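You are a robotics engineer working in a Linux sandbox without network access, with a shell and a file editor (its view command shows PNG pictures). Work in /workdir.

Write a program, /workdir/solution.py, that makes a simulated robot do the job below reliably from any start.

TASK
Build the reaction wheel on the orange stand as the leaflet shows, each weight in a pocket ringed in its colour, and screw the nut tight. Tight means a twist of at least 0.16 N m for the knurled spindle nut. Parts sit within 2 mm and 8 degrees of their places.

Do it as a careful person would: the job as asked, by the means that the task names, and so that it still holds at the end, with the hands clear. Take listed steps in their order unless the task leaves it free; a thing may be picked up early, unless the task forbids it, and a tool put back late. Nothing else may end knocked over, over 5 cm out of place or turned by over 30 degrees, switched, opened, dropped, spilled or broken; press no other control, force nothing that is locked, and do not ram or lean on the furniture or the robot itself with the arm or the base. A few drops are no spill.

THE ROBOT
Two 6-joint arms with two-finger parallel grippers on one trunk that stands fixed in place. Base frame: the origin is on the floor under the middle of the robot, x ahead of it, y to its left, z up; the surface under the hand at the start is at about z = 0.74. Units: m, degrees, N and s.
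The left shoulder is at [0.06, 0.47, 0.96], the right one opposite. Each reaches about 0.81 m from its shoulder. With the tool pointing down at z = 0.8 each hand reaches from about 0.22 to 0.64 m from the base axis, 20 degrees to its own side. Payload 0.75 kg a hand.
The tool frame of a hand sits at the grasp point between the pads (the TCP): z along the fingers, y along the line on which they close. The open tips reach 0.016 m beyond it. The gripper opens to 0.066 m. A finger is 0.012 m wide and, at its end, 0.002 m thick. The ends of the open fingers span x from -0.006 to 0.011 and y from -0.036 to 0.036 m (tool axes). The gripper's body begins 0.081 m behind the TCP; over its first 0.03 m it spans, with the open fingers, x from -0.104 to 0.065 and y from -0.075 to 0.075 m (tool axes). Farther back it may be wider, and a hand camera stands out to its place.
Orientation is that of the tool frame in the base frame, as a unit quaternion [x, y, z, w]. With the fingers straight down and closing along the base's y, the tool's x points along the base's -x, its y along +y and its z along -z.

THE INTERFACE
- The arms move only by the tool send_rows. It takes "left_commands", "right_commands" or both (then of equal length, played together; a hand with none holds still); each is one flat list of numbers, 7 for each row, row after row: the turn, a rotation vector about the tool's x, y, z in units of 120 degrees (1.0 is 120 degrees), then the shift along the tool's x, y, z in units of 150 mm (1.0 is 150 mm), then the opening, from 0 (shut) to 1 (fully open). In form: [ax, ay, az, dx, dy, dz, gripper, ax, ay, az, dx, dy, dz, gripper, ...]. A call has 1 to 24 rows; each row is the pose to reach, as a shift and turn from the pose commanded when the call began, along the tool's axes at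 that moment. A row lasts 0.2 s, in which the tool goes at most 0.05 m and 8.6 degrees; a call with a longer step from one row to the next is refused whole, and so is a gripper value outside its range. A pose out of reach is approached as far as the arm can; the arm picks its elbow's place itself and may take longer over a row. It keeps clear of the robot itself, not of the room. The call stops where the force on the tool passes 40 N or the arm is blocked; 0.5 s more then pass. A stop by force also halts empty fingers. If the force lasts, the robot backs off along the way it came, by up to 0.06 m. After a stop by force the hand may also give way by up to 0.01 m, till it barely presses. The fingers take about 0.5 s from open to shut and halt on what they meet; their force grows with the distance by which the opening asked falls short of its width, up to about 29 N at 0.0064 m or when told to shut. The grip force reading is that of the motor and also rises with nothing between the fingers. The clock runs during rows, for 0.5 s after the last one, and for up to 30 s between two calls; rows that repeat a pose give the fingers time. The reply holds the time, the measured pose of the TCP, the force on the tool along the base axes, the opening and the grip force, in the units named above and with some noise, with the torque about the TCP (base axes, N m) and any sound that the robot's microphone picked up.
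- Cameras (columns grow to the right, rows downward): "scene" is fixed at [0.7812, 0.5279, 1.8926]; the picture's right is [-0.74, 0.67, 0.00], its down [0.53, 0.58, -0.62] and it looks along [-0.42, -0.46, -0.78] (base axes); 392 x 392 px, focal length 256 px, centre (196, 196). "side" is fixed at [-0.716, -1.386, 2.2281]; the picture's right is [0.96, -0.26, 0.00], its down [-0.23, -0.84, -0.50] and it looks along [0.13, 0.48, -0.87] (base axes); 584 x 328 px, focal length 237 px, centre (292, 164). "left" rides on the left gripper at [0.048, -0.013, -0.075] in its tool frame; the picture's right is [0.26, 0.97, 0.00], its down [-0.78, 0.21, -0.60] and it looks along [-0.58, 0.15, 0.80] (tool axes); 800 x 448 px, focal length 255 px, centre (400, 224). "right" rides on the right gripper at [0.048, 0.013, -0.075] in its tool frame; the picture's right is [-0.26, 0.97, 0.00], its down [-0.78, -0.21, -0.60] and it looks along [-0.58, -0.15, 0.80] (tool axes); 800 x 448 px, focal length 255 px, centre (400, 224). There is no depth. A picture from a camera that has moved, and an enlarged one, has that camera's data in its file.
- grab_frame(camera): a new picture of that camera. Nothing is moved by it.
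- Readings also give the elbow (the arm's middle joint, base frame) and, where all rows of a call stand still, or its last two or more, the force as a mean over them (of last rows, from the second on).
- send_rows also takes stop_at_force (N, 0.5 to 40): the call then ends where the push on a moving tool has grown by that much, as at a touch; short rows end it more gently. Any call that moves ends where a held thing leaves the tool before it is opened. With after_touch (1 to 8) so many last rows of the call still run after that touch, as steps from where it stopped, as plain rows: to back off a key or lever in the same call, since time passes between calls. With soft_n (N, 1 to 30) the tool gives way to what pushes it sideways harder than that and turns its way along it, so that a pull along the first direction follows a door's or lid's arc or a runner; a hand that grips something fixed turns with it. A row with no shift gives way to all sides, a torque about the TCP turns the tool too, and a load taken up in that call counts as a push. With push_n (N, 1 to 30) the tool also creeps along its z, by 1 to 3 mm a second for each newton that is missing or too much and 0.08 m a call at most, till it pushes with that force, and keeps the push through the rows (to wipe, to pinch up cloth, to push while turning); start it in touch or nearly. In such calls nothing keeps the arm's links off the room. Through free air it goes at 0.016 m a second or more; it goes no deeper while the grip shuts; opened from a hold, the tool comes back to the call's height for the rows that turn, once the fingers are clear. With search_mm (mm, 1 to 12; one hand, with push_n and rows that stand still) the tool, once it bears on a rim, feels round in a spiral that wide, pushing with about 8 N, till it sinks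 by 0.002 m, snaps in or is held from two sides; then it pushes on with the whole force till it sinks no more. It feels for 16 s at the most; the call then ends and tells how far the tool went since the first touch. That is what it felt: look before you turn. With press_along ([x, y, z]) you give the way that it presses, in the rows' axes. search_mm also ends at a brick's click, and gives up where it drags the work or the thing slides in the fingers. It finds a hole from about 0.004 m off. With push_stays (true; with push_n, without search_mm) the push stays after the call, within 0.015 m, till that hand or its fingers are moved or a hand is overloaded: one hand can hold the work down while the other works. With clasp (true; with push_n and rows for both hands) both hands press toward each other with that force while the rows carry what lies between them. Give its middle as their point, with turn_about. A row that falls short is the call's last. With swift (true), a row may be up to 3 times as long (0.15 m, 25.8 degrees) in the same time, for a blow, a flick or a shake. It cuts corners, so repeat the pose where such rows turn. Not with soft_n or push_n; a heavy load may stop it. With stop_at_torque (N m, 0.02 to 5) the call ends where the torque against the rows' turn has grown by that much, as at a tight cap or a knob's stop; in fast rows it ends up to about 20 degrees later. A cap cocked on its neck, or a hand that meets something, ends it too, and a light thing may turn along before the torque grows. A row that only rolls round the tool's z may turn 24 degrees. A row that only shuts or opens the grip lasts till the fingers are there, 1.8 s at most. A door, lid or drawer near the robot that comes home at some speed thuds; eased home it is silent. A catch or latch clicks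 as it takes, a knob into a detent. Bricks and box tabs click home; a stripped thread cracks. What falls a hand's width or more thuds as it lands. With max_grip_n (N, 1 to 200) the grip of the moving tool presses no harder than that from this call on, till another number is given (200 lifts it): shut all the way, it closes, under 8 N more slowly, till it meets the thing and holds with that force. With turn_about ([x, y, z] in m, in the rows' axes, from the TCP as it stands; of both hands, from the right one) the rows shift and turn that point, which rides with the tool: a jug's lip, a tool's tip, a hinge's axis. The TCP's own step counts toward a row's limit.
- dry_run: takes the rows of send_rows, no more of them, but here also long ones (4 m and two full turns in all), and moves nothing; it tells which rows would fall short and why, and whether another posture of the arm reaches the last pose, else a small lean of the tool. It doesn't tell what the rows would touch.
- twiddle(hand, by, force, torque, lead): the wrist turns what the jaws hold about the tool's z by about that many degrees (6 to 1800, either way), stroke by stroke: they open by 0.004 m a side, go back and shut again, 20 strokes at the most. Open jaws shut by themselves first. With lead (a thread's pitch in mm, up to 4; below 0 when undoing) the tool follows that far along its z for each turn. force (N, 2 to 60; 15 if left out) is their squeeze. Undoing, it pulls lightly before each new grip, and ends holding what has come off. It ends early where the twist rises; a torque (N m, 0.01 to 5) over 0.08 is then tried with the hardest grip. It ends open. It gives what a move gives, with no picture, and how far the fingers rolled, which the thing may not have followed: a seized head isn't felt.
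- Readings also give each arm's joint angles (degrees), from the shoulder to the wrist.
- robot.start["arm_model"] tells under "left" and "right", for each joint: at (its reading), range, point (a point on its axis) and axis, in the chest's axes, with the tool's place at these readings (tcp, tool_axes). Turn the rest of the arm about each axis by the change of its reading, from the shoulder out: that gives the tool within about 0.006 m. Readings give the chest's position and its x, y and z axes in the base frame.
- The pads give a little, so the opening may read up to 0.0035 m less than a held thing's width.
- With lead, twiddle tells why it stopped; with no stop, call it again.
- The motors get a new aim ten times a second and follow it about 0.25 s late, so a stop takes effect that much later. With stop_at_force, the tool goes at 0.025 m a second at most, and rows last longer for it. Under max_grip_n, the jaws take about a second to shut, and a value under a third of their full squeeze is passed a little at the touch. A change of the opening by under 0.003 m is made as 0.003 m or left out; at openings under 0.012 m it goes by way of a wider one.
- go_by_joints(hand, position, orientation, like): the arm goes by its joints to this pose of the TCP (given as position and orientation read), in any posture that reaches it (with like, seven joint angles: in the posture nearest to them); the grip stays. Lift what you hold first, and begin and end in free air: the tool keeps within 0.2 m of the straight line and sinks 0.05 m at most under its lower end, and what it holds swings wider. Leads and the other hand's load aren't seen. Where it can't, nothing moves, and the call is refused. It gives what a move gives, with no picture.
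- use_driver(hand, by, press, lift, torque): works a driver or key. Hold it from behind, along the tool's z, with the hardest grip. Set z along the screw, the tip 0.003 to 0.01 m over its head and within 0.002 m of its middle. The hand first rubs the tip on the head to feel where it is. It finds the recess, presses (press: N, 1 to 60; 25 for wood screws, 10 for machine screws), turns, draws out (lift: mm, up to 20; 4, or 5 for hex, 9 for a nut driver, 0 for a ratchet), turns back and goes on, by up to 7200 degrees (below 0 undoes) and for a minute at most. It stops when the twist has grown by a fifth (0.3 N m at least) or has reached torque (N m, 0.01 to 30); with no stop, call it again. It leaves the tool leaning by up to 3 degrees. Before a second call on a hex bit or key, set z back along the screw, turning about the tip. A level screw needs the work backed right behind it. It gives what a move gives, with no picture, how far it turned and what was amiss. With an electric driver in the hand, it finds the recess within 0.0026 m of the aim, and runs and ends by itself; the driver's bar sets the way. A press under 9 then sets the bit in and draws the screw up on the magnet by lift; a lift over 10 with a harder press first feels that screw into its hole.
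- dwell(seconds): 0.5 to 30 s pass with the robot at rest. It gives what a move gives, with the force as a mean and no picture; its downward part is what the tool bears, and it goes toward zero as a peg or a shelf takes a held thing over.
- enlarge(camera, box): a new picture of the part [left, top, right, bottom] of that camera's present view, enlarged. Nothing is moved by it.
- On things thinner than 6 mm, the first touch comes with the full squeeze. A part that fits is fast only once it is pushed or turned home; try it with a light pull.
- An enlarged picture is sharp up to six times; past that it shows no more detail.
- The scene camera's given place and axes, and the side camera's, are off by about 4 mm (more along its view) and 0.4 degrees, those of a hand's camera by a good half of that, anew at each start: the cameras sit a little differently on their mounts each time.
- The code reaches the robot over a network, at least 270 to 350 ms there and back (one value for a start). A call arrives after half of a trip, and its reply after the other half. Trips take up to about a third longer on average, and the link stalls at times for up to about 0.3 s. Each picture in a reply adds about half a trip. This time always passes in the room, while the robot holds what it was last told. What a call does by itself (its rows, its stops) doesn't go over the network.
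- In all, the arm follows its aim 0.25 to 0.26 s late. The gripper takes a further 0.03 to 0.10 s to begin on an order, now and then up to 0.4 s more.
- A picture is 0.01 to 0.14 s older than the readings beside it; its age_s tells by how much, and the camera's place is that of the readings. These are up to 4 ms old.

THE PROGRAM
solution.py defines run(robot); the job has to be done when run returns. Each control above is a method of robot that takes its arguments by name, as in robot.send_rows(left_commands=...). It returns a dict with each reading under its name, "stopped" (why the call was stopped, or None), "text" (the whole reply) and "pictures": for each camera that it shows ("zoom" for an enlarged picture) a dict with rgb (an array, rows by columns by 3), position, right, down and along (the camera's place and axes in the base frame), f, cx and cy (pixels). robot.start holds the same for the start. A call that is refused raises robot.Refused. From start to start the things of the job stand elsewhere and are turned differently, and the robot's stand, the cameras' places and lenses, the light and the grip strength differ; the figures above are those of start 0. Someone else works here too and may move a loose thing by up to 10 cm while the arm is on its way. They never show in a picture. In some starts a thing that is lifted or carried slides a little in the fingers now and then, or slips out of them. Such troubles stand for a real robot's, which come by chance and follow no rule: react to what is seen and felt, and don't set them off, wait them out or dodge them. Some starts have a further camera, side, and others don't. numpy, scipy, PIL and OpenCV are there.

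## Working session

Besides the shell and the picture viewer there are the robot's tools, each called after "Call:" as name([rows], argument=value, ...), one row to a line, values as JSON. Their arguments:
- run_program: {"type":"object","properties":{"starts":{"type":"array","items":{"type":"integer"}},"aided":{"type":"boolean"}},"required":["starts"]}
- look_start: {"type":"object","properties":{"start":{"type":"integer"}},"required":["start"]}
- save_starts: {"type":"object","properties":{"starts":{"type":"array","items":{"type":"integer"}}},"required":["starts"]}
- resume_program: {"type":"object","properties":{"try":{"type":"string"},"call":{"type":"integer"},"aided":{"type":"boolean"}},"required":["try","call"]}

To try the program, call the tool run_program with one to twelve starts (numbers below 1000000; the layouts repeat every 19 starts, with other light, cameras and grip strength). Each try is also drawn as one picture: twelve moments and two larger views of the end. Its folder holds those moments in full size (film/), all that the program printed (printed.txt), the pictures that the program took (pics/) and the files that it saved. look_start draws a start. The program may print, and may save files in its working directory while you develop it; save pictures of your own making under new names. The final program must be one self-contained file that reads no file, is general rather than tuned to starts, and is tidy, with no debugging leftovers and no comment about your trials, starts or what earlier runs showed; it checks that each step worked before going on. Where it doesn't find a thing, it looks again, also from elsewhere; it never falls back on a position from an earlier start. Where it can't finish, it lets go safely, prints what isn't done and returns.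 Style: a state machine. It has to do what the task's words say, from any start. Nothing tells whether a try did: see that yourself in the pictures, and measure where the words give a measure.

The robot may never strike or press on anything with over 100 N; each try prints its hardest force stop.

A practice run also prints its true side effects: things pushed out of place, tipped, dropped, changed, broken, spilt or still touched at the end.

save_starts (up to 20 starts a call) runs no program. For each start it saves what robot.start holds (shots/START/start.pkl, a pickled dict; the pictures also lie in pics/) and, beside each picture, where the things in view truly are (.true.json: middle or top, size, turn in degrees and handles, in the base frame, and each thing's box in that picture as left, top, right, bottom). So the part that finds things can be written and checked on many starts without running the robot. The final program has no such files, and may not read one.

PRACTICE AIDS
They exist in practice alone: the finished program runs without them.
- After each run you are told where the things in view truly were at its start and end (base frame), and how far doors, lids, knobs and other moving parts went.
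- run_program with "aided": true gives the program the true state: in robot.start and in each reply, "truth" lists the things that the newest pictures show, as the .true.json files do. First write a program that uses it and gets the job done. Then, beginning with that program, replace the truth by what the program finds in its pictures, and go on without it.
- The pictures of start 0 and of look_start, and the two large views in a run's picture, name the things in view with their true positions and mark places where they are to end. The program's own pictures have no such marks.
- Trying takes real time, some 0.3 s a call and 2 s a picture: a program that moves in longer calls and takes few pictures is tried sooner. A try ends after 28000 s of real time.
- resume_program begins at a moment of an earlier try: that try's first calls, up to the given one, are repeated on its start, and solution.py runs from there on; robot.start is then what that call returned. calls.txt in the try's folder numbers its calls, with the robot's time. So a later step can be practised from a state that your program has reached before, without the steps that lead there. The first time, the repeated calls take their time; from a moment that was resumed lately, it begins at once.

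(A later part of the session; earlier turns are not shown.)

```bash
cd /workdir && cat src/e_plan.py
```

```text
# ---------------------------------------------------------------- planning grasps

PAD = np.array([0.0033, 0, 0.0115])
# Where the edge of a rim lies on the pad of the open finger that goes under it.
RIM = np.array([0, -0.032, 0.004])
SPARE = 0.013
ROLLS = np.array([0, 20, -20, 40, -40, 60, -60, 80, -80]) * DEG
ALL_ROUND = np.arange(-180, 180, 30) * DEG
Plan = namedtuple('Plan', 'cost arm part held spot')


def hold(kind, lean, centred=False):
    """The pose of a part in a hand that leans by this much. A centred part is on the tool's own axis."""
    pad = PAD * [not centred, 1, 1]
    above_tips = (0.016 - pad[2]) * math.cos(lean) + (0.008 - pad[0]) * math.sin(lean)
    return pose(pad) @ inv(pose((kind.tips + above_tips) * Z, turn(-Y * lean) @ FINGERS_DOWN))


def lean_of(held):
    return math.atan2(-held[0, 2], -held[2, 2])


def squared(held):
    """The pose of a round part in the hand with its y along the fingers' closing."""
    return pose(held[:3, 3], (turn(-Y * lean_of(held)) @ FINGERS_DOWN).T)


def foot_out(kind, held):
    """The pose of a part in the hand. If its ends are alike, the one away from the hand is taken for its foot."""
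    return Part(kind, held).flipped if kind.reversible and held[2, 2] > 0 else held


def by_rim(kind, held):
    return kind in FLAT and endwise(held)


def pinched(kind, held):
    """The pose in the hand of a wheel or disc, once the fingers have shut on its rim."""
    side = np.sign(held[1, 2])
    return pose((RIM[2] + kind.radius) * Z - side * kind.face / 2 * Y, turn(-X * side * 90 * DEG))


def backward(part, T):
    """The way from a part's rim, within its plane, out to where a finger is clear of it."""
    out = apply(inv(part.pose), T[:3, 3]) * [1, 1, 0]
    return 0.02 * part.pose[:3, :3] @ out / norm(out)


def must_lie(held):
    """Whether a part is held so that the hand cannot stand it on the table."""
    return endwise(held) or held[2, 2] > -0.25


def opening_for(part, held):
    """How far the fingers open for a part. A weight that has toppled often leaves them little room."""
    if by_rim(part.kind, held):
        return OPEN
    return span(part.kind, held) + (8 * MM if part.toppled and is_weight(part.kind) else SPARE)


def ground(kind, held, tilt):
    """The pose in the hand of the spot under a part that touches the table with its axis tilted by an angle."""
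    axis = FINGERS_DOWN @ held[:3, 2]
    axes = swing(axis, math.cos(tilt) * Z + math.sin(tilt) * np.r_[axis[:2], 0] / (norm(axis[:2]) + 1e-9)) @ FINGERS_DOWN
    part = Part(kind, pose(TABLE * Z, axes) @ held)
    return inv(pose(-np.r_[part.middle[:2], part.lowest], axes))


def footings(kind, held):
    """Sets of ways to put a held part down, as (turn about the vertical, pose of the spot in the hand, cost)."""
    if must_lie(held):
        tilts = (30, 40) if by_rim(kind, held) else (90,) if held[2, 2] < 0.85 else (180,)
        return [[(roll, ground(kind, held, tilt * DEG), -10) for roll in ALL_ROUND for tilt in tilts]]
    # A small part that is held across the fingers may be put down aslant, and rights itself.
    tilts = range(0, 21 if is_weight(kind) else 1 if kind in FLAT else 41, 10)
    plain = [(roll, squared(held), 0) for roll in ROLLS[:5]]
    awkward = [(roll, ground(kind, held, tilt * DEG), 0.3 * tilt - 7) for roll in ALL_ROUND for tilt in tilts]
    return [awkward] if kind not in FLAT and not -10 * DEG < lean_of(held) < (30 if is_weight(kind) else 57) * DEG else [plain, awkward]


def facing(arm, place, roll=0.0):
    """An upright pose at a place, turned by `roll` from pointing away from the shoulder."""
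    return pose(place, turn(Z * (bearing(arm.side, place) + roll)))


def handles(arm, part):
    """The pose of a round part, spun or flipped in each way in which the fingers may close along its y."""
    slant = part.pose[:3, :3] @ upright(part.pose)[:3, :3].T
    if not part.toppled:
        return [pose(part.place, slant @ facing(arm, part.place, roll)[:3, :3]) for roll in ROLLS]
    level = Part(part.kind, pose(part.place, slant @ turn(Z * math.atan2(part.pose[1, 2], part.pose[0, 2]))))
    return spun([level.pose] + [level.flipped] * part.kind.reversible, (0, 180))


def above(T, part, level):
    """Tool pose T, lifted till the fingers that are open round a part stay above some level."""
    tips = apply(T, np.vstack(fingers(part.kind.width + SPARE)))
    return shifted(T, max(0.0, level - tips[:, 2].min()) * Z)


def strain(arm, T):
    """What it costs the arm to work at pose T and to come to it from above; infinite if it cannot."""
    ease, rolls = min(arm.ease(T), arm.ease(raised(T, 0.15))), np.abs(arm.joints_for(T)[3::2]) / DEG
    return math.inf if ease < 0 or rolls[0] > (100 if leans_far(T) else 65) else max(0.0, 12 - ease / DEG) + 0.05 * rolls.sum()


class Planner:
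    """Chooses which hand takes a part and how, and where a part that is out of the left hand's way is put down."""

    def __init__(self, bench, left, right):
        self.bench, self.left, self.right = bench, left, right

    def cost(self, arm, T, part, opening, finished=False):
        """The cost of having the open hand round a part at tool pose T."""
        cost = strain(arm, T)
        if cost == math.inf:
            return cost
        points, needs = hand_points(opening)
        room = min((self.bench.room(apply(T, points), part, finished) - needs).min(),
                   apply(T, BODY)[:, 2].min() - TABLE - 8 * MM)
        return math.inf if room < 0 else cost + 2 * max(0.0, 6 - room / MM)

    def option(self, arm, T, part, finished):
        """A grasp at tool pose T, or a little higher in a tight place, as (cost, pose of the part in the hand)."""
        opening = opening_for(part, inv(T) @ part.pose)
        tools = [shifted(T, rise * MM * Z) for rise in ((0, 1.5, 3, 4.5) if part.stray else (0,))]
        return min(((self.cost(arm, T, part, opening, finished) + 4 * k, inv(T) @ part.pose) for k, T in enumerate(tools)),
                   key=first)

    def pinches(self, arm, part):
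        """Grasps that only get a small toppled part out of a corner: from above, by its sides or a weight's ends."""
        heading = math.atan2(part.pose[1, 2], part.pose[0, 2])
        yaws, asides = ((0, 90, 180, 270), (-2, -1, 0, 1, 2)) if is_weight(part.kind) else ((0, 180), (0,))
        for yaw, lean, aside in itertools.product(yaws, range(-40, 41, 10), asides):
            axes = turn(Z * (heading + yaw * DEG)) @ turn(-Y * lean * DEG) @ FINGERS_DOWN
            along = 1.5 * MM * axes[:, 0] if yaw % 180 else 3 * MM * part.pose[:3, 2]
            T = pose(part.middle + aside * along - axes @ PAD, axes)
            cost, held = self.option(arm, above(T, part, TABLE + 2 * MM), part, False)
            if cost < math.inf:
                yield cost + 2 * abs(aside), held

    def rims(self, arm, part):
        """Grasps for a toppled wheel or disc: one finger goes under its rim and lifts that to the other."""
        edge = pose([part.kind.radius, 0, part.kind.face], np.array([Y, -Z, -X]).T)
        downward = part.pose if part.pose[2, 2] < 0 else part.reversed
        for handle, pitch, roll in itertools.product(spun([downward], range(0, 360, 15)), (20, 30, 40), (0, 180)):
            T = handle @ edge @ pose(rotation=turn(X * pitch * DEG)) @ pose(-RIM, turn(Z * roll * DEG))
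            tools = [T, shifted(T, backward(part, T))]
            if min(apply(each, np.vstack(fingers(OPEN)))[:, 2].min() for each in tools) > TABLE - 1 * MM:
                cost = max(self.cost(arm, each, part, OPEN) for each in tools)
                if cost < math.inf:
                    yield cost + 0.4 * pitch, inv(T) @ part.pose

    def grasps(self, arm, part, leans, direct=False, finished=False):
        """The best grasp at each lean, as (cost, pose of the part in the hand)."""
        level = TABLE + part.lowest + 2 * MM
        for lean in leans:
            held = hold(part.kind, lean * DEG, centred=direct and part.kind is NUT)
            options = [self.option(arm, above(handle @ inv(held), part, level), part, finished)
                       for handle in handles(arm, Part(part.kind, part.flipped) if part.face_down else part)]
            if direct and part.kind is WHEEL:
                options = [(cost + self.mounting(WHEEL, held, self.bench.on_spindle(SEAT['wheel']))[0], held)
                           for cost, held in options]
            cost, held = min(options, key=first)
            if cost < math.inf:
                yield cost + 0.3 * abs(lean - (15 if is_weight(part.kind) else 0)), held

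    def mounting(self, kind, held, place):
        """The best tool pose for setting a held part upright at a place on the stand, with its cost."""
        if kind is WHEEL:
            tools = [pose(place, self.bench.stand[:3, :3] @ turn(Z * yaw * DEG)) @ inv(held) for yaw in (90, -90)]
        else:
            tools = [facing(self.left, place, roll) @ inv(squared(held)) for roll in ROLLS[:5]]
        return min(((strain(self.left, T), T) for T in tools), key=first)

    def direct(self, part, finished=False):
        """A plan to take a part with the left hand straight to the stand, or None."""
        if part.toppled:
            return None
        leans = (0,) if part.kind is NUT else (10, 15, 20, 25) if is_weight(part.kind) else (0, 5, 10, 15)
        plans = [Plan(cost, self.left, part, held, None) for cost, held in self.grasps(self.left, part, leans, True, finished)]
        return min(plans, key=lambda plan: plan.cost, default=None)

    def relay(self, part, finished=False):
        """A plan to bring a part to where the left hand can take it, or None."""
        def leaning(leans):
            return functools.partial(self.grasps, leans=leans, finished=finished)

        if not part.toppled:
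            ways = [leaning(range(0, 56, 5))]
        elif part.kind in FLAT:
            ways = [self.rims] if part.face_down else [leaning(range(-40, 56, 5)), self.rims]
        elif part.face_down:
            # The nut is turned over in two goes. The first lays it on its side, once it is where that can be done.
            ways = [leaning((-40, -35, 40, 45, 50, 55)), leaning((0, 10, 20, 30))]
        else:
            ways = [leaning(range(-70, 71, 5)), self.pinches]
        for way in ways:
            grasps = [(cost, arm, held) for arm in (self.right, self.left) for cost, held in way(arm, part)]
            for cost, arm, held in sorted(grasps, key=first)[:8]:
                spot = self.spot(arm, part, pinched(part.kind, held) if by_rim(part.kind, held) else foot_out(part.kind, held))
                if spot is not None:
                    return Plan(100 + cost, arm, part, held, spot)
        return None

    def spot(self, arm, part, held):
        """A tool pose for putting a held part down on bare mat where the left hand can take it, or None."""
        kind, places = part.kind, GRID[::12, ::12].reshape(-1, 3)
        room = self.bench.free_round(places) - kind.radius
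        reach = norm((places - SHOULDER['left'])[:, :2])
        costs = norm(places - part.place) + 6 * np.maximum(0, 0.04 - room) + 4 * np.maximum(0, reach - 0.56)
        lying = must_lie(held) and not by_rim(kind, held)
        usable = (room > (0.04 if lying else 0.018)) & (reach < 0.64) & (reach > 0.3)
        opening = opening_for(Part(kind, np.eye(4)), held)
        for ways, place in itertools.product(footings(kind, held), places[usable][np.argsort(costs[usable])]):
            tools = [(facing(arm, place, roll) @ inv(footing), extra) for roll, footing, extra in ways]
            cost, T = min(((self.cost(arm, T, part, opening) + extra, T) for T, extra in tools), key=first)
            if cost < 15 and self.serves(Part(kind, T @ held if lying else pose(place, upright(T @ held)[:3, :3]))):
                return T
        return None

    def serves(self, part):
        """Whether a part that is put down like this can be taken from there to its next place."""
        if part.toppled:
            return any(cost < 35 for cost, _ in self.grasps(self.left, part, (-60, -50, 50, 60)))
        return self.direct(part, finished=True) is not None
```

```bash
cd /workdir && sed -n 1,330p src/f_job.py
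```

```text
# ---------------------------------------------------------------- the job

State = enum.Enum('State', 'FIND_STAND CALIBRATE SURVEY CHOOSE SEARCH APPROACH GRASP SET_DOWN MOUNT CHECK '
                           'START_NUT RUN_NUT_DOWN TIGHTEN RECOVER LEAVE DONE')

# Views of the stand for calibration: distance, lean, lean to the side, roll.
SIGHTS = [(0.26, 0, 0, 0), (0.23, 0, 15, 50), (0.21, 0, -15, -50), (0.19, 25, 0, 0), (0.18, 15, 20, 110),
          (0.18, 15, -20, -110), (0.16, 0, 0, 30), (0.15, 0, 0, 0)]
# Places to look at when surveying the table: hand, x, y, roll.
LOOKOUTS = [('right', 0.60, -0.12, 0), ('right', 0.45, -0.15, 0), ('right', 0.30, -0.15, -30), ('right', 0.35, 0.05, -20),
            ('left', 0.35, 0.30, 20), ('left', 0.50, 0.35, 0), ('left', 0.64, 0.28, 0), ('left', 0.62, 0.08, 0)]
MORE_LOOKOUTS = [(side, x, y, roll) for roll in (0, 70, -70) for side, ys in (('left', (0.05, 0.22, 0.42)), ('right', (-0.28, -0.12, 0.05)))
                 for x in (0.3, 0.44, 0.58, 0.68) for y in ys]
SEATING, TIGHT = 0.08, 0.225
STROKE = 150 * DEG
SETBACKS, STEPS = 25, 400


def viewpoint(arm, point, distance, lean=0, sideways=0, roll=0):
    """A tool pose from which the camera sees a point clear of the fingers, leaning more if the reach needs it."""
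    for more in range(0, 51, 3):
        axes = aimed(arm.side, point, (lean + more) * DEG) @ turn(X * sideways * DEG) @ turn(Z * roll * DEG)
        T = pose(point - axes @ [0.015, 0, distance], axes)
        if arm.ease(T) > 8 * DEG:
            return T
    return None


class Job:
    """The state machine. Each state is a method of the same name, which returns the next state."""

    def __init__(self, robot):
        self.robot = robot
        self.arms = {side: Arm(robot, side) for side in SHOULDER}
        self.left, self.right = self.arms['left'], self.arms['right']
        self.active = self.right
        self.bench = self.planner = self.guess = None
        self.plan = self.wheel = self.servo = self.nut = None
        self.drag, self.visits = [], Counter()
        self.empty_pockets = list(range(len(RINGS)))
        self.tight = False
        self.setbacks = 0

    def run(self):
        state = State.FIND_STAND
        state = dev.begin(self, state)  #dev
        for count in itertools.count():
            if state is State.DONE:
                break
            state = state if count < STEPS else State.LEAVE
            dev.state(self, state)  #dev
            try:
                state = getattr(self, state.name.lower())()
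            except Slipped:
                state = self.setback('a part slipped out of the fingers', State.RECOVER)
            except (Blocked, self.robot.Refused) as reason:
                state = State.DONE if state is State.LEAVE else self.setback(f'a move was stopped: {reason}', State.RECOVER)
        print('The wheel is built and the nut is tight.' if self.tight else 'Not done: ' + ', '.join(self.undone()) + '.')

    def setback(self, reason, state):
        print(f'Setback: {reason}.')
        self.setbacks += 1
        return state if self.setbacks < SETBACKS else State.LEAVE

    def undone(self):
        """The names of the parts that are not in place yet, in the leaflet's order."""
        mounted = [part.kind for part in self.bench.mounted] if self.bench else []
        steps = [kind for kind in (SPACER, WHEEL) if kind not in mounted] + [WEIGHTS[RINGS[k]] for k in self.empty_pockets]
        return [kind.name for kind in steps + [DISC] * (DISC not in mounted) + [NUT] * (not self.tight)]

    def missing(self):
        return Counter(self.undone()) - Counter(part.kind.name for part in self.bench.loose)

    def wanted(self):
        """The kinds of part that may go on next."""
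        undone = self.undone()
        due = next(kind for kind in KINDS if kind.name == undone[0])
        return [kind for kind in WEIGHTS.values() if kind.name in undone] if is_weight(due) else [due]

    # ------------------------------------------------------------ moving and looking

    def park(self, arm):
        place = SHOULDER[arm.side] * [1, 0.8, 1] + [0.28, 0, 0.03]
        arm.rise()
        arm.move(pose(place, aimed(arm.side, place)))

    def use(self, arm):
        """Gives the table to one arm."""
        if self.active is not arm:
            self.park(self.right if arm is self.left else self.left)
            self.active = arm
        return arm

    def travel(self, arm, T, opening=None):
        """Goes up and across to pose T or over it, as low as the things on the way allow."""
        points = hand_points(arm.opening if opening is None else max(opening, arm.opening))[0]
        if arm.holding:
            points = np.vstack([points, Part(arm.holding, arm.held).corners()])
        for height in np.arange(0.065, 0.22 if endwise(arm.held) else 0.17, 0.025):
            start, end = raised(arm.pose, height), raised(T, height)
            way = [start] + [arm.pose_at(q) for q in route(arm.joints_for(start), arm.joints_for(end), 16)]
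            swept = np.vstack([apply(each, points) for each in way])
            if min(self.bench.room(swept).min(), swept[:, 2].min() - TABLE) > 0.017:
                break
        if start[2, 3] > arm.pose[2, 3] + 3 * MM:
            arm.move(start, 0.015)
        arm.move(end, opening=opening)

    def go_to_lookout(self, side, x, y, roll):
        """Brings a hand high over a place on the table, and returns its arm; None if that is out of reach."""
        T = viewpoint(self.arms[side], np.array([x, y, TABLE]), 0.23, roll=roll)
        if T is None:
            return None
        arm = self.use(self.arms[side])
        arm.rise()
        arm.move(T, opening=OPEN)
        return arm

    @staticmethod
    def look(arm, point=None, size=0.0):
        """A picture from the hand, with whatever it holds masked."""
        view = arm.look(point, size)
        if arm.holding:
            view.hide(Part(arm.holding, view.tool @ arm.held).corners(2 * MM))
        return view

    def scan(self, arm):
        """Updates what is known of the table from where the hand is, and returns the picture."""
        def is_real(part):
            close = self.look(arm, part.middle, 2 * part.kind.radius + 0.035)
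            freedom = leeway(0, 5 * (part.kind is WHEEL), 5, 3)
            seen, over = (measure(close, part.kind, T, 3 * MM, freedom) for T in (part.pose, part.flipped))
            dev.show('real', close, part.kind, seen, part.pose)  #dev
            dev.p('   over', seen.support, over.support, over.quality)  #dev
            return seen.quality > 0.6 and (part.kind.reversible or seen.support * seen.quality > over.support * over.quality)

        view = self.look(arm)
        self.bench.note(view, is_real)
        return view

    def hunt(self, arm):
        """Scans the table, and looks closely at whatever might be a missing part that has tumbled."""
        view = self.scan(arm)
        for kind in KINDS:
            for point in self.bench.patches(view, kind) if kind.name in self.missing() else ():
                if kind.name in self.missing():
                    self.bench.identify(arm.look(point, 3 * kind.radius + 0.035), kind, point)

    @staticmethod
    def inspect(arm):
        """Measures the pose of the held part in the hand; False if the picture doesn't show it there."""
        kind, sightings = arm.holding, []
        view = arm.look(apply(arm.pose @ arm.held, kind.height / 2 * Z), 2 * kind.radius + 0.024)
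        freedom = leeway(8, 5, 3, 3) if kind is WHEEL else leeway(8, 0, 3, 3) * [0.1, 1, 1, 1, 0.3, 1]
        for reach in (2 * MM, 5 * MM, 9 * MM):
            pivots = [pose(PAD, turn(Y * angle * DEG)) @ pose(-PAD) for angle in np.linspace(-3, 3, 11) * reach / MM]
            poses = [T @ pivot @ arm.held for T in shifts(view.tool, reach, reach / 6, (X, Z)) for pivot in pivots]
            rough = best_match(view, kind.shape, spun(poses, (-3, 0, 3) if kind is WHEEL else (0,)), max(reach / 6, 0.6 * MM))
            sightings.append(fit(view, kind.shape, rough, freedom, 1 * MM))
            if sightings[-1].quality > 0.85:
                break
        seen = max(sightings, key=lambda each: each.quality)
        dev.held(arm, view, kind, seen)  #dev
        if seen.quality > 0.6:
            arm.held = inv(view.tool) @ seen.pose
        return seen.quality > 0.6

    # ------------------------------------------------------------ states: getting to know the table

    def find_stand(self):
        pictures = [self.robot.start['pictures'][camera] for camera in ('scene', 'left', 'right')]
        at_start = [View(picture, camera_of(picture), white_balance(picture)) for picture in pictures]
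        from_above = (arm.look() for arm in itertools.starmap(self.go_to_lookout, LOOKOUTS[::-1]) if arm)
        for view in itertools.chain(at_start[self.setbacks:], from_above):
            places = spots(colours_at(view, colours(view), GRID + STAND.face * Z), STAND)
            if places:
                self.guess = places[0]
                return State.CALIBRATE
        print('The orange stand is nowhere to be seen.')
        return State.LEAVE

    def calibrate(self):
        """Each arm views the stand from several sides, which shows how its readings err."""
        stand = None
        for arm in (self.left, self.right):
            self.use(arm).sightings, mount_found = [], False
            for sight in SIGHTS:
                middle = (self.guess if stand is None else stand[:3, 3]) + STAND.face * Z
                T = viewpoint(arm, middle, *sight)
                if T is None:
                    continue
                arm.move(T, opening=OPEN)
                mount_found = mount_found or arm.find_mount()
                view = arm.look(middle, 0.2 if len(arm.sightings) > 1 else 0.32)
                seen = self.sight_stand(view, stand, search=not arm.sightings) if mount_found else None
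                if seen:
                    if stand is None:
                        yaw = wrap(math.atan2(seen.pose[1, 0], seen.pose[0, 0]), math.pi)
                        stand = pose(np.r_[seen.pose[:2, 3], TABLE], turn(Z * yaw))
                    stand = arm.calibrate(view, seen, stand, stand_known=arm is self.right)
            dev.calibrated(arm, stand)  #dev
            if len(arm.sightings) < 5:
                return self.setback('the stand was not seen well', State.FIND_STAND)
        self.bench = Bench(stand)
        self.planner = Planner(self.bench, self.left, self.right)
        return State.SURVEY

    @staticmethod
    def sight_stand(view, stand, search):
        T = np.eye(4) if stand is None else stand
        if search:
            places = spots(colours_at(view, colours(view), GRID + STAND.face * Z), STAND)
            if not places:
                return None
            T = pose(places[0], T[:3, :3])
        angles = range(-88, 89, 4) if stand is None else range(-8, 9, 4)
        rough = measure(view, STAND, T, 0.018, leeway(4, 4, 10, 10), angles)
        seen = fit(view, stand_edges, rough.pose, leeway(4, 4, 10, 10), 2 * MM)
        dev.show('stand', view, STAND, seen)  #dev
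        return seen if seen.quality > 0.65 else None

    def survey(self):
        for arm in filter(None, itertools.starmap(self.go_to_lookout, LOOKOUTS)):
            self.scan(arm)
        dev.bench(self)  #dev
        return State.CHOOSE

    def search(self):
        """Looks for the parts that are missing: from where the hand is, then from lookouts, the near and new ones first."""
        def remoteness(lookout):
            side, x, y, roll = lookout
            return (norm(self.active.pose[:2, 3] - (x, y)) + abs(roll) / 700 + 0.08 * (side != self.active.side)
                    + 0.1 * self.visits[lookout])

        self.hunt(self.active)
        for lookout in sorted(MORE_LOOKOUTS, key=remoteness):
            if not self.missing():
                break
            self.visits[lookout] += 1
            if self.go_to_lookout(*lookout):
                self.hunt(self.active)
        if self.missing():
            print('Nowhere to be seen:', ', '.join(self.missing()) + '.')
            return State.LEAVE
        dev.bench(self)  #dev
        return State.CHOOSE

    # ------------------------------------------------------------ states: fetching a part

    def choose(self):
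        planner, wanted = self.planner, self.wanted()
        parts = [part for part in self.bench.loose if part.kind in wanted]
        if self.missing():
            return State.SEARCH
        plans = []
        if WHEEL in wanted:
            # Parts that the wheel would shut in behind the stand are moved while there is room.
            plans = [planner.relay(part) for part in self.bench.loose
                     if part not in parts and not planner.direct(part, True) and not planner.relay(part, True)]
        # Whatever has tumbled may be in the way, so it is taken first.
        plans += [planner.direct(part) or planner.relay(part) for part in parts if part.stray]
        plans = (list(filter(None, plans)) or list(filter(None, map(planner.direct, parts)))
                 or list(filter(None, map(planner.relay, parts))))
        if not plans:
            self.bench.loose = [part for part in self.bench.loose if part not in parts]
            return self.setback(f'no way to take the {parts[0].kind.name}', State.SEARCH)
        self.plan = min(plans, key=lambda plan: plan.cost)
        dev.plan(self.plan)  #dev
        return State.APPROACH

    def approach(self):
        """Goes over the chosen part and looks whether the table is still as it was."""
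        arm, part = self.use(self.plan.arm), self.plan.part
        self.travel(arm, raised(part.pose @ inv(self.plan.held), 0.13), OPEN)
        self.scan(arm)
        for now in self.bench.loose:
            spin = wrap(step_between(part.pose, now.pose)[2], math.pi) * (now.kind is WHEEL)
            if now.kind is part.kind and norm(now.place - part.place) < 8 * MM and abs(spin) < 5 * DEG:
                part.pose[:3, 3] = now.place
                self.bench.loose[self.bench.loose.index(now)] = part
                return State.GRASP
        return self.setback(f'the {part.kind.name} is not where it was', State.CHOOSE)

    @staticmethod
    def seize(arm, part, held, **grip):
        """Comes down over a part, measures its place and shuts the fingers on it; False if it isn't there."""
        kind, T = part.kind, part.pose @ inv(held)
        back = backward(part, T) if by_rim(kind, held) else np.zeros(3)
        over = back + (kind.height - kind.tips + 0.010) * Z
        arm.move(shifted(T, over + 0.018 * Z), opening=opening_for(part, held))
        servo = Servo(arm, shifted(T, over), held[:3, 3])
        view = arm.look(part.middle, 2 * kind.radius + 0.035)
        freedom = leeway(6 * (tilt_of(part.pose) > 3 * DEG), 5 * (kind is WHEEL), 5, 3)
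        seen = measure(view, kind, part.pose, 6 * MM, freedom, names=colours(view) if part.toppled else None)
        dev.show('grasp', view, kind, seen, part.pose)  #dev
        if seen.quality < 0.6:
            return False
        part.pose, arm.held = seen.pose, held
        servo.lower(part.place + back, 1.2 * MM)
        if by_rim(kind, held):
            # The lower finger rises a little with each step under the rim, so that it does not catch on the table.
            for target in np.linspace(part.place + back, part.place, 6)[1:]:
                arm.opening -= 3 * MM
                servo.nudge(target, back[2] / 5, gain=0.0)
        arm.set_fingers(0.0, **grip)
        return arm.grips(kind)

    def grasp(self):
        arm, part, kind = self.plan.arm, self.plan.part, self.plan.part.kind
        self.bench.loose.remove(part)
        if not self.seize(arm, part, self.plan.held):
            return self.setback(f'the {kind.name} is not between the fingers', State.RECOVER)
        held = foot_out(kind, inv(arm.pose) @ part.pose)
        if by_rim(kind, held):
            held = pinched(kind, held)
        elif not endwise(held):
            held = shifted(held if kind is WHEEL else squared(held), -held[1, 3] * Y)
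        arm.holding, arm.held = kind, held
        arm.move(shifted(arm.pose, 0.045 * Z), 0.012)
        if not by_rim(kind, held) and not self.inspect(arm):
            return self.setback(f'the {kind.name} sits oddly in the fingers', State.SET_DOWN)
        return State.MOUNT if self.plan.spot is None else State.SET_DOWN

    def set_down(self):
        """Puts the held part on the table where the left hand can take it."""
        arm, kind = self.active, self.active.holding
        T = self.planner.spot(arm, Part(kind, arm.pose @ arm.held), arm.held)
        if T is None:
```

```bash
cd /workdir && sed -n 331,600p src/f_job.py; cat src/z_dev.py src/x14.py src/x16.py
```

```text
            return self.setback(f'no room to put the {kind.name} down', State.LEAVE)
        place = apply(T, arm.held[:3, 3])
        self.travel(arm, raised(T, 0.09))
        self.scan(arm)
        if self.bench.free_round(place[None]) < kind.radius + 0.012:
            return self.setback(f'something is where the {kind.name} was to stand', State.SET_DOWN)
        arm.move(shifted(T, 0.035 * Z))
        before = arm.held
        if not must_lie(before):
            self.inspect(arm)
        self.put_down(arm, T @ before @ inv(arm.held))
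        return State.CHOOSE

    def put_down(self, arm, T):
        """Lowers the held part toward tool pose T till something bears it, and lets go."""
        kind, held = arm.holding, arm.held
        servo = Servo(arm, shifted(T, 0.012 * Z), held[:3, 3])
        servo.lower(apply(T, servo.point) - 5 * MM * Z, 5 * MM)
        if not must_lie(held):
            self.bench.loose.append(Part(kind, pose(np.r_[servo.place[:2], TABLE], upright(T @ held)[:3, :3])))
        if by_rim(kind, held):
            # The lower finger lets the rim down as it opens, and is then drawn out from under it.
            arm.set_fingers(OPEN)
            arm.move(shifted(arm.pose, -0.035 * T[:3, 2] * [1, 1, 0]), 0.006)
        self.let_go(arm, opening_for(Part(kind, np.eye(4)), held))

    @staticmethod
    def let_go(arm, opening):
        arm.set_fingers(opening)
        arm.move(shifted(arm.pose, 0.045 * Z), 0.01)

    # ------------------------------------------------------------ states: building

    def pockets(self, kind):
        """The empty pockets for a weight, those of its own colour first; for other parts, just None."""
        return sorted(self.empty_pockets, key=lambda k: RINGS[k] != kind.colour) if is_weight(kind) else [None]

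    def seat(self, kind, pocket):
        """Where the foot of a part belongs, and where it first meets the stand."""
        if is_weight(kind):
            return apply(self.wheel.pose, POCKETS[pocket] + np.outer([POCKET_FLOOR, WHEEL.face], Z))
        return self.bench.on_spindle(SEAT[kind.name]), self.bench.on_spindle(TIP)

    def mount(self):
        """Brings the held part over its place, checks how it sits in the fingers, and feeds it in."""
        arm, kind = self.left, self.left.holding
        pocket = self.pockets(kind)[0]
        seat, mouth = self.seat(kind, pocket)
        cost, T = self.planner.mounting(kind, arm.held, mouth + 0.014 * Z)
        if cost == math.inf:
            return self.setback(f'the {kind.name} has turned too far in the fingers', State.SET_DOWN)
        self.travel(arm, shifted(T, 0.022 * Z))
        servo, before = Servo(arm, T, arm.held[:3, 3]), arm.held
        if not self.inspect(arm):
            return self.setback(f'the {kind.name} sits oddly in the fingers', State.SET_DOWN)
        if norm(step_between(before, arm.held)[:3]) > 2 * DEG:
            return self.setback(f'the {kind.name} has turned in the fingers', State.MOUNT)
        if is_weight(kind):
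            self.find_wheel(self.look(arm, self.wheel.place + WHEEL.face * Z, 0.11))
            seat, mouth = self.seat(kind, pocket)
        servo.point = arm.held[:3, 3]
        servo.lower(mouth, 0.6 * MM)
        if kind is NUT:
            self.servo = servo
            return State.START_NUT
        if self.feed(servo, kind, seat, mouth) and (pocket is None or self.in_pocket(arm, mouth)):
            self.let_go(arm, kind.width + 8 * MM)
            return State.CHECK
        arm.move(shifted(arm.pose, (mouth[2] + 0.03 - servo.place[2]) * Z), 0.008)
        self.inspect(arm)
        return self.setback(f'the {kind.name} did not go in', State.MOUNT)

    @staticmethod
    def feed(servo, kind, seat, mouth):
        """Lowers a part to its seat under a light push, feeling round wherever it hangs. True if it got there."""
        lowest, stalls = servo.place[2], 0
        slack = 5 * MM if is_weight(kind) else 3 * MM
        for _ in range(70):
            height = servo.place[2]
            inside = height < mouth[2] - 2 * MM
            if height < lowest - 1.5 * MM:
                lowest, stalls = height, 0
            elif servo.load > 2.5:
                stalls += 1
            if height - seat[2] < (slack if servo.load > 2.5 else -1.5 * MM):
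                return True
            if stalls > (8 if inside else 4):
                break
            sweep = min(0.5 * MM * stalls, 1.5 * MM) * (stalls > 1)
            wiggle = 3 * DEG * stalls * (kind is WHEEL and inside)
            servo.press(mouth, sweep=sweep, wiggle=wiggle)
        return False

    @staticmethod
    def in_pocket(arm, mouth):
        """Whether a picture bears out that the held weight is upright, with its foot below the mouth of a pocket."""
        view = arm.look(mouth + 5 * MM * Z, 0.045)
        seen = fit(view, cap_edges, view.tool @ arm.held, leeway(4, 0, 2, 2), 1.5 * MM)
        dev.show('in', view, arm.holding._replace(shape=cap_edges), seen, view.tool @ arm.held)  #dev
        return seen.quality > 0.55 and tilt_of(seen.pose) < 10 * DEG and seen.pose[2, 3] < mouth[2] - 2 * MM

    def look_at_stand(self):
        """A close picture of the assembly from over the spindle."""
        arm, middle = self.use(self.left), self.bench.on_spindle(0.066)
        self.travel(arm, viewpoint(arm, middle, 0.085, lean=5), OPEN)
        return arm.look(middle, 0.125)

    def find_wheel(self, view):
        """Measures the mounted wheel anew, as it has some play on the spindle; False if it isn't seen."""
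        clear = view.copy()
        hub = Part(SPACER, pose(self.bench.on_spindle(0.067)))
        for part in [hub] + self.bench.mounted[2:]:
            clear.hide(part.corners(1 * MM))
        seen = measure(clear, WHEEL, self.wheel.pose, 1.5 * MM, leeway(0.2, 5, 2, 3), range(-12, 13, 2))
        dev.show('wheel', clear, WHEEL, seen, self.wheel.pose)  #dev
        if seen.quality > 0.55:
            self.wheel.pose = upright(seen.pose)
        return seen.quality > 0.55

    def sight_seated(self, view, kind, seat, mouth):
        """The part that a picture shows upright at a seat or, failing that, over it; or None."""
        rotation, names = self.bench.stand[:3, :3] @ turn(Z * 90 * DEG), colours(view)
        shape = cap_edges if is_weight(kind) else kind.shape
        freedom = leeway(1, 5, 2, 3) if kind is WHEEL else leeway(3, 0, 1, 1)
        for highest, bar in ((2.5 * MM, 0.7), (mouth[2] - seat[2] + 2 * MM, 0.55)):
            poses = [pose(seat + height * Z, rotation) for height in np.arange(-2 * MM, highest, MM)]
            rough = best_match(view, shape, spun(poses, range(-14, 15, 2) if kind is WHEEL else (0,)), MM)
            seen = fit(view, shape, rough, freedom, 1.5 * MM)
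            dev.show('check', view, kind._replace(shape=shape), seen, pose(seat, rotation))  #dev
            part = Part(kind, upright(seen.pose))
            in_line = norm((part.place - seat)[:2]) < 2.5 * MM and tilt_of(seen.pose) < 8 * DEG
            if seen.quality > bar and in_line and (not is_weight(kind) or part.shows(view, names, shades(kind)) > 0.5):
                return part
        return None

    def check(self):
        """Looks whether the part that left the fingers last sits in its place."""
        kind, view = self.plan.part.kind, self.look_at_stand()
        if is_weight(kind) and not self.find_wheel(view):
            return self.setback('the wheel is not to be seen', State.CHECK)
        for pocket in self.pockets(kind):
            seat, mouth = self.seat(kind, pocket)
            if is_weight(kind) and looks_empty(view, mouth):
                continue
            part = self.sight_seated(view, kind, seat, mouth)
            if part and not self.bench.knows(part):
                break
        else:
            return self.setback(f'the {kind.name} is not in its place', State.SEARCH)
        if kind is NUT:
            self.nut = part
            return State.RUN_NUT_DOWN
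        if part.place[2] > seat[2] + (4.5 * MM if is_weight(kind) else 2.5 * MM) or (is_weight(kind) and RINGS[pocket] != kind.colour):
            self.bench.loose.append(part)
            return self.setback(f'the {kind.name} sits wrongly', State.CHOOSE)
        self.bench.mounted.append(part)
        if kind is WHEEL:
            self.wheel = part
        elif is_weight(kind):
            self.empty_pockets.remove(pocket)
        return State.CHOOSE

    # ------------------------------------------------------------ states: the nut

    def roll(self, angle, **options):
        """Turns the left hand about its own axis; returns the torque against it."""
        arm, count = self.left, math.ceil(abs(angle) / (20 * DEG))
        arm.play([arm.command + ROLL * angle * k / count for k in range(1, count + 1)], **options)
        dev.roll(arm)  #dev
        return arm.read('wrist_torque')[2]

    def regrip(self, roll, force):
        """Takes the nut on the spindle anew, with the hand rolled back to an angle; False if it isn't there."""
        arm = self.left
        arm.set_fingers(NUT.width + SPARE)
        self.roll(-roll - arm.joints[5])
        self.nut.pose = facing(arm, self.nut.place, roll)
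        return self.seize(arm, self.nut, hold(NUT, 0.0, centred=True), max_grip_n=force)

    def start_nut(self):
        """Sets the nut on the spindle, gives it a first turn, and tries with a light pull whether the thread took."""
        arm, servo, tip = self.left, self.servo, self.bench.on_spindle(TIP)
        for _ in range(10):
            servo.press(tip)
            if servo.load > 2.5:
                break
        servo.press(tip, sweep=1.2 * MM)
        self.drag = [self.roll(STROKE - arm.joints[5])]
        resting, height = arm.command, servo.place[2]
        arm.play([resting - PITCH * k * DEG for k in (1.5, 2.5, 3.4)])
        dev.step(servo, tip, 0, 0, 0)  #dev
        if servo.place[2] > height + 3.5 * MM:
            arm.move(shifted(arm.pose, 0.025 * Z), 0.008)
            return self.setback('the nut did not take the thread', State.MOUNT)
        arm.play([resting - PITCH * 1 * DEG] * 2)
        self.nut = Part(NUT, pose(tip))
        return State.RUN_NUT_DOWN

    def run_nut_down(self):
        """Turns the nut stroke by stroke with a light grip, till it meets the disc."""
        for _ in range(8):
            if not self.regrip(STROKE, 10):
                self.nut = None
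                return self.setback('the nut is not on the spindle', State.RECOVER)
            while self.left.joints[5] < STROKE - 15 * DEG:
                self.drag.append(self.roll(30 * DEG))
                if self.drag[-1] > np.median(self.drag) + SEATING:
                    return State.TIGHTEN
        return self.setback('the nut turns without end', State.LEAVE)

    def tighten(self):
        """Turns the nut in small steps with the full grip, till the torque is well over what is asked."""
        for _ in range(3):
            if not self.regrip(30 * DEG, 200):
                return self.setback('the nut is not between the fingers', State.TIGHTEN)
            dev.nut(self)  #dev
            twists = [0.0] * 3
            while not self.tight and len(twists) < 30:
                twists.append(self.roll(1.5 * DEG) - np.median(self.drag))
                self.tight = np.mean(twists[-3:]) > TIGHT
            if self.tight:
                break
        dev.nut(self)  #dev
        self.let_go(self.left, NUT.width + 10 * MM)
        return State.LEAVE

    # ------------------------------------------------------------ states: trouble, and the end

    def recover(self):
        """Lifts the hand clear after a mishap, and goes to look at where it happened."""
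        arm = self.active
        if arm.holding and arm.grips(arm.holding):
            arm.move(shifted(arm.pose, 0.04 * Z), 0.01)
            return State.SET_DOWN
        dev.lost(self)  #dev
        arm.set_fingers(min(max(arm.read('finger_gap') + 8 * MM, 0.02), OPEN), max_grip_n=200)
        arm.rise()
        arm.set_fingers(OPEN)
        if self.bench is None:
            return State.FIND_STAND
        if self.nut:
            return State.RUN_NUT_DOWN
        over_stand = norm((arm.pose[:3, 3] - self.bench.on_spindle(0))[:2]) < STAND.radius
        return State.CHECK if over_stand and self.plan and self.plan.part.kind.name in self.missing() else State.SEARCH

    def leave(self):
        """Puts down anything that is still held, and takes both hands away."""
        arm = self.active
        if arm.holding:
            T = self.planner.spot(arm, Part(arm.holding, arm.pose @ arm.held), arm.held)
            T = shifted(arm.pose, -0.012 * Z) if T is None else T
            self.travel(arm, shifted(T, 0.035 * Z))
            self.put_down(arm, T)
        for arm in self.arms.values():
            self.park(arm)
        return State.DONE


def run(robot):
    dev.run(robot)  #dev
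    return  #dev
    Job(robot).run()


import pickle, time, traceback
np.set_printoptions(precision=1, suppress=True, linewidth=200)
class Dev:
    def __init__(s):
        s.out=open('log.txt','w');s.fits=[];s.job=None;s.t0=time.time();s.calls=0;s.npic=0;s.truth=None;s.snaps={}
    def p(s,*a):print(*a,file=s.out,flush=True)
    def run(s,r):
        s.calls=FROM
        for name in ('send_rows','grab_frame','enlarge'):
            def wrapped(*a,_f=getattr(r,name),_n=name,**k):
                s.calls+=1;out=_f(*a,**k)
                if _n!='send_rows':s.npic+=1;s.truth=out.get('truth')
                extra=[l for l in out['text'].split('\n') if not l.startswith(('right','left','chest','time')) and _n=='send_rows']
                if out['stopped'] or len(extra)>0:s.p('  !!',s.calls,out['stopped'],extra)
                return out
            setattr(r,name,wrapped)
        if RESUME is not None:
            a,b=r.grab_frame(camera='left'),r.grab_frame(camera='right');A=pickle.loads(RESUME)[1]['arms'];r.start=dict({**A['left']['reading'],**A['right']['reading']},pictures={**a['pictures'],**b['pictures']})
        s.job=job=Job(r)
        sb=job.setback
        def setback(reason,state):s.p('SETBACK',s.calls,reason);return sb(reason,state)
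        job.setback=setback
        try:job.run()
        except StopIteration:pass
        except Exception:s.p(traceback.format_exc());print(traceback.format_exc()[-900:])
        pickle.dump(s.fits,open('fits.pkl','wb'));pickle.dump(s.snaps,open('snaps.pkl','wb'))
        print('real %.0f s, cpu %.0f s, %d calls, %d pictures'%(time.time()-s.t0,time.process_time(),s.calls,s.npic))
    def pack(s,job):
        def kd(k):return k.name if k else None
        def part(p):return (p.kind.name,p.pose.copy())
        b=job.bench
        d=dict(arms={k:{n:copy.deepcopy(getattr(a,n)) for n in ('reading','given_mount','mount','balance','errors','lag','command','opening')}|dict(holding=kd(a.holding)) for k,a in job.arms.items()},
               active=job.active.side,stand=b.stand,bare=np.packbits(b.bare),mounted=[part(p) for p in b.mounted],loose=[part(p) for p in b.loose],
               empty=list(job.empty_pockets),held=job.active.held,plan=job.plan and (job.plan.arm.side,part(job.plan.part),job.plan.held,job.plan.spot))
        for a in d['arms'].values():a['reading']={k:v for k,v in a['reading'].items() if k.startswith(('left','right'))}
        return d
    def begin(s,job,state):
        if RESUME is None:return state
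        name,d=pickle.loads(RESUME);K={k.name:k for k in KINDS};part=lambda t:Part(K[t[0]],t[1])
        for k,a in d['arms'].items():
            for n,v in a.items():setattr(job.arms[k],n,K.get(v) if n=='holding' else v)
        job.active=job.arms[d['active']];b=job.bench=Bench(d['stand']);b.bare=np.unpackbits(d['bare'])[:b.bare.size].reshape(b.bare.shape)>0
        b.clutter=1.8*CELL*cv2.distanceTransform((~b.bare).astype(np.uint8),cv2.DIST_L2,3)
        b.mounted=[part(t) for t in d['mounted']];b.loose=[part(t) for t in d['loose']];job.empty_pockets=d['empty'];job.active.held=d['held']
        job.wheel=b.mounted[1] if len(b.mounted)>1 else None;job.planner=Planner(b,job.left,job.right)
        if d['plan']:
            pp=part(d['plan'][1]);pp=next((q for q in b.loose if norm(q.place-pp.place)<1e-3),pp);job.plan=Plan(0,job.arms[d['plan'][0]],pp,*d['plan'][2:])
        return State[name]
    def state(s,job,state):
        s.p('==',state.name,'call',s.calls,'t%.0f'%job.left.reading['time'] if 'time' in job.left.reading else '')
        if job.bench:s.snaps[s.calls]=(state.name,s.pack(job))
        if STOP(job,state):raise StopIteration
    def world(s):
        return pose([0.49203,0.11,TABLE])@inv(s.job.bench.stand) if s.job.bench else np.eye(4)
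    def step(s,sv,target,sink,gain,sweep):
        a=sv.arm;d=(sv.place-target)/MM
        R=turn(-Z*a.joints[0]);d=R@d;m=-R[:2,:2]@sv.miss(target)/MM
        s.p('    %d m %5.1f %5.1f z %5.1f (%5.1f) lvl %5.1f load %4.1f sink %4.1f g %.1f sw %.1f'%(s.calls,m[0],m[1],(sv.place[2]-TABLE)/MM,d[2],(sv.level-TABLE)/MM,sv.load,(sink or 0)/MM,gain,sweep/MM),'trim',sv.trim/DEG*10,'rot',R@turn_of(a.pose[:3,:3]@sv.axes.T)/DEG)
    def keep(s,tag,view,kind,seen):
        s.fits.append(dict(tag=tag,call=s.calls,npic=s.npic,f=view.f,middle=view.middle,camera=view.camera,tool=view.tool,free=np.packbits(view.free>0),shape=kind.shape.__name__,kind=kind.name,pose=seen.pose,quality=seen.quality,balance=s.job.active.balance,truth=s.truth,world=s.world()))
    def scan(s,view):s.keep('scan',view,STAND,Fit(np.eye(4),0,0,0,0))
    def show(s,tag,view,kind,seen,expected=None):
        s.keep(tag,view,kind,seen)
        if expected is not None:s.p('  #%d'%(len(s.fits)-1),tag,kind.name,'q %.2f seen %.2f'%(seen.quality,seen.seen),'off',(seen.pose[:3,3]-expected[:3,3])/MM,turn_of(seen.pose[:3,:3]@expected[:3,:3].T)/DEG)
    def held(s,a,view,kind,seen):
        s.keep('held',view,kind,seen);h=inv(view.tool)@seen.pose
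        s.p('  #%d'%(len(s.fits)-1),'held',kind.name,'q %.2f seen %.2f'%(seen.quality,seen.seen),'foot',h[:3,3]/MM,'change',(h[:3,3]-a.held[:3,3])/MM,turn_of(h[:3,:3]@a.held[:3,:3].T)/DEG,'gap',a.read('finger_gap'),a.read('grip_force'))
    def calibrated(s,a,stand):
        r=np.array([step_between(stand,a.pose_at(j)@seen) for j,seen,w in a.sightings]).reshape(-1,6)
        s.p('  cal',a.side,len(r),'q',np.array([f['quality']*100 for f in s.fits[-8:]]),a.errors[:9]/DEG,a.errors[9:12]/MM,'hand',a.errors[12:15]/DEG,a.errors[15:]/MM,'mount',(a.mount-a.given_mount)[:3,3]/MM,'rms %.2f deg %.2f mm'%(r[:,:3].std()/DEG,r[:,3:].std()/MM),None if stand is None else stand[:3,3]/MM)
    def bench(s,job):
        s.p('  bench',[(p.kind.name[:5],*(apply(s.world(),p.place)[:2]/MM).round().astype(int).tolist()) for p in job.bench.loose])
    def plan(s,p):
        T=p.part.pose@inv(p.held)
        s.p('  plan',p.arm.side,p.part.kind.name,apply(s.world(),p.part.place)/MM,'cost %.1f lean %.0f'%(p.cost,math.acos(min(1,-T[2,2]))/DEG),'joints',p.arm.joints_for(T)/DEG,None if p.spot is None else apply(s.world()@p.spot,p.held[:3,3])/MM)
    def roll(s,a):s.p('    %d roll %.1f lag %.2f'%(s.calls,a.joints[5]/DEG,(a.command-a.joints)[5]/DEG),'tq',a.read('wrist_torque').tolist(),'foot',(apply(a.pose,s.job.servo.point)-s.job.bench.on_spindle(0))/MM,'F',a.read('ft_force'),a.read('finger_gap'),a.read('grip_force'))
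    def nut(s,job):
        if s.truth is not None:s.p('  nut',[(t['yaw'],t['foot_top_z']) for t in job.robot.grab_frame(camera='left')['truth'] if 'nut' in t['name']])
    def lost(s,job):s.p('  lost at',apply(s.world(),job.active.pose[:3,3])/MM,job.active.read('finger_gap'),[(t['name'][:9],t.get('middle'),t['size']) for t in job.robot.grab_frame(camera='scene').get('truth',[]) if job.plan and job.plan.part.kind.name.split()[-1] in t['name']])
dev=Dev()

# sabotage: let a carried part fall now and then
_play=Arm.play;_sab=dict(left=None,count=0,rng=None,was=None)
def play(self,path,opening=None,**options):
    S=_sab
    if S['rng'] is None:S['rng']=np.random.default_rng(int(abs(self.robot.start['left_position'][0]*1e4+self.robot.start['right_position'][1]*1e5))+SEED)
    if self.holding is None:S['was']=None
    elif S['was'] is None:
        S['was']=1;S['left']=int(S['rng'].integers(3,26)) if S['count']<4 and S['rng'].random()<(PW if is_weight(self.holding) else PO) else None
    if self.holding and S['left'] is not None and len(path)>1:
        if len(path)>S['left']:
            k=S['left'];S['left']=None;S['count']+=1;kind=self.holding
            if k:_play(self,path[:k],opening,**options)
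            self.holding=None;_play(self,path[k:k+3],kind.width+0.005);self.holding=kind
            dev.p('  !! SABOTAGE',kind.name,apply(dev.world(),self.pose[:3,3])/MM);self.opening=0.0
            return _play(self,[self.command]*4)
        S['left']-=len(path)
    return _play(self,path,opening,**options)
Arm.play=play;SEED=0;PW=0.4;PO=0.2

# sabotage: let one kind of part fall at the end of its way to the spindle
_play=Arm.play;_sab=dict(done=0)
def play(self,path,opening=None,**options):
    kind=self.holding
    if kind and kind.name in DROP and len(path)>3 and norm((self.pose_at(path[-1])[:3,3]-dev.job.bench.on_spindle(0))[:2])<0.02 and norm((self.pose[:3,3]-dev.job.bench.on_spindle(0))[:2])>0.05:
        DROP.remove(kind.name);rng=np.random.default_rng()
        keep=self.opening;k=max(1,len(path)-int(rng.integers(1,5)));origin=forward(self.command)[0];rows=[];path=path+[path[-1]]*2
        for i,q in enumerate(path):
            m=step_between(origin,forward(q)[0]);rows+=[*m[:3]/(120*DEG),*m[3:]/.15,0 if i<k else (kind.width+rng.uniform(.004,.012))/OPEN]
        self.reading=self.robot.send_rows(**{f'{self.side}_commands':[float(v) for v in rows]});self.command=self.joints+self.lag if self.reading['stopped'] else path[-1]
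        self.opening=0.0;self.holding=None;_play(self,[self.command]*6);self.holding=kind
        T=[t for t in self.robot.grab_frame(camera='scene')['truth']+self.robot.grab_frame(camera='left')['truth'] if kind.name.split()[-1] in t['name']]
        dev.p('  !! fell',kind.name,T and ((np.array(T[0]['centre'])-[.492,.11,.74])/MM).tolist().__repr__()[:0],T and (np.array(T[0]['centre'])-[.492,.11,.74])/MM,T and T[0]['tilt'])
        raise Slipped
    return _play(self,path,opening,**options)
Arm.play=play
DROP=[] if RESUME else ['wheel']*2+['clamp disc']*2+['nut']*2
_init=Job.__init__
def init(self,robot):_init(self,robot);self.empty_pockets=[]
Job.__init__=init
```

```bash
cd /workdir && cat tt18.py; echo ------; cat tt20.py; cat ed.py; cat sm.py; ls runs | tail -8
```

```text
__name__='x';exec(open('/workdir/fv.py').read())
import time
K={k.name:k for k in KINDS};ims=[]
def test(e,kind,point,tilt):
    v=view(e);t=time.time();s=measure_tumbled(v,kind,point);p=Part(kind,s.pose);names=colours(v)
    print(kind.name[:5],'q %.2f seen %.2f sup %d'%(s.quality,s.seen,s.support),'tilt %.0f/%s'%(tilt_of(s.pose)/DEG,tilt),'err','%.1f'%(norm(p.middle-point)/MM),'shows %.1f'%p.shows(v,names,shades(kind),(.1,.5,.9)))
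    ims.append(cv2.resize(overlay(v,[(kind.shape,s.pose)])[:,170:630],None,fx=.6,fy=.6,interpolation=cv2.INTER_AREA))
for r,tilt in (('036',180),('037',69),('038',69),('039',9),('040',69),('041',180),('042',46),('043',180),('044',180)):
    for e in load(r+'_start2'):
        if e['tag']=='fell':test(e,K[e['kind']],e['pose'][:3,3],tilt)
F=load('035_start1')
for i in (155,156,158,159,161,162,164,170):
    e=F[i];t=[t for t in e['truth'] if 'disc' in t['name']]
    if t:test(e,DISC,apply(inv(e['world']),np.array(t[0]['centre'])),t[0]['tilt'])
for r in ('045_start2','045_start7'):
    for e in load(r):
        if e['tag']=='stray':
            t=[t for t in e['truth'] if e['kind'].split()[-1] in t['name']]
            if t:test(e,K[e['kind']],apply(inv(e['world']),np.array(t[0]['centre'])),t[0]['tilt'])
sheet(ims[26:],7)
------
__name__='x';exec(open('/workdir/fv.py').read())
F=load('045_start2');ims=[]
for i in (73,78,81):
    e=F[i];v=view(e);eye=v.camera[:3,3];freedom=leeway(15,0,20,20)
    for T in [e['pose'],*look_alikes(Part(DISC,e['pose']),eye)]:
        r=measure(v,DISC,T,6*MM,freedom);s=fit(v,disc_edges,r.pose,freedom,1.5*MM)
        print(i,'%.0f -> %.0f q %.2f sup %d low %.0f'%(tilt_of(T)/DEG,tilt_of(s.pose)/DEG,s.quality,s.support,Part(DISC,s.pose).lowest/MM))
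        ims.append(cv2.resize(overlay(v,[(disc_edges,s.pose)])[:,170:630],None,fx=.8,fy=.8,interpolation=cv2.INTER_AREA))
sheet(ims,4)
def sub(path,*pairs):
    path='/workdir/src/'+path+'.py';s=open(path).read()
    for a,b in pairs:
        assert a in s,(path,a)
        s=s.replace(a,b)
    open(path,'w').write(s)
def between(path,a,b,new):
    path='/workdir/src/'+path+'.py';s=open(path).read();i=s.index(a);j=s.index(b,i+1) if b else len(s)
    open(path,'w').write(s[:i]+new+s[j:])
# sm.py run-prefix : summary of a batch
import sys,glob,re
for d in sorted(glob.glob(f'/workdir/runs/{sys.argv[1]}_start*'),key=lambda d:int(d.split('start')[-1])):
    P=open(d+'/printed.txt').read().strip().split('\n');print('---',d.split('/')[-1],' | '.join(l for l in P if not l.startswith('Setback'))[:250])
    try:
        for l in open(d+'/log.txt'):
            if l.startswith(('SETBACK','  !!')) and 'slipped' not in l:print('   ',l.strip()[:70])
            elif l.startswith('  lost'):print('   ',l.strip()[:34])
    except FileNotFoundError:print('   ',[l for l in P if l.startswith('Setback')])
039_start2
040_start2
041_start2
042_start2
043_start2
044_start2
045_start2
045_start7
```

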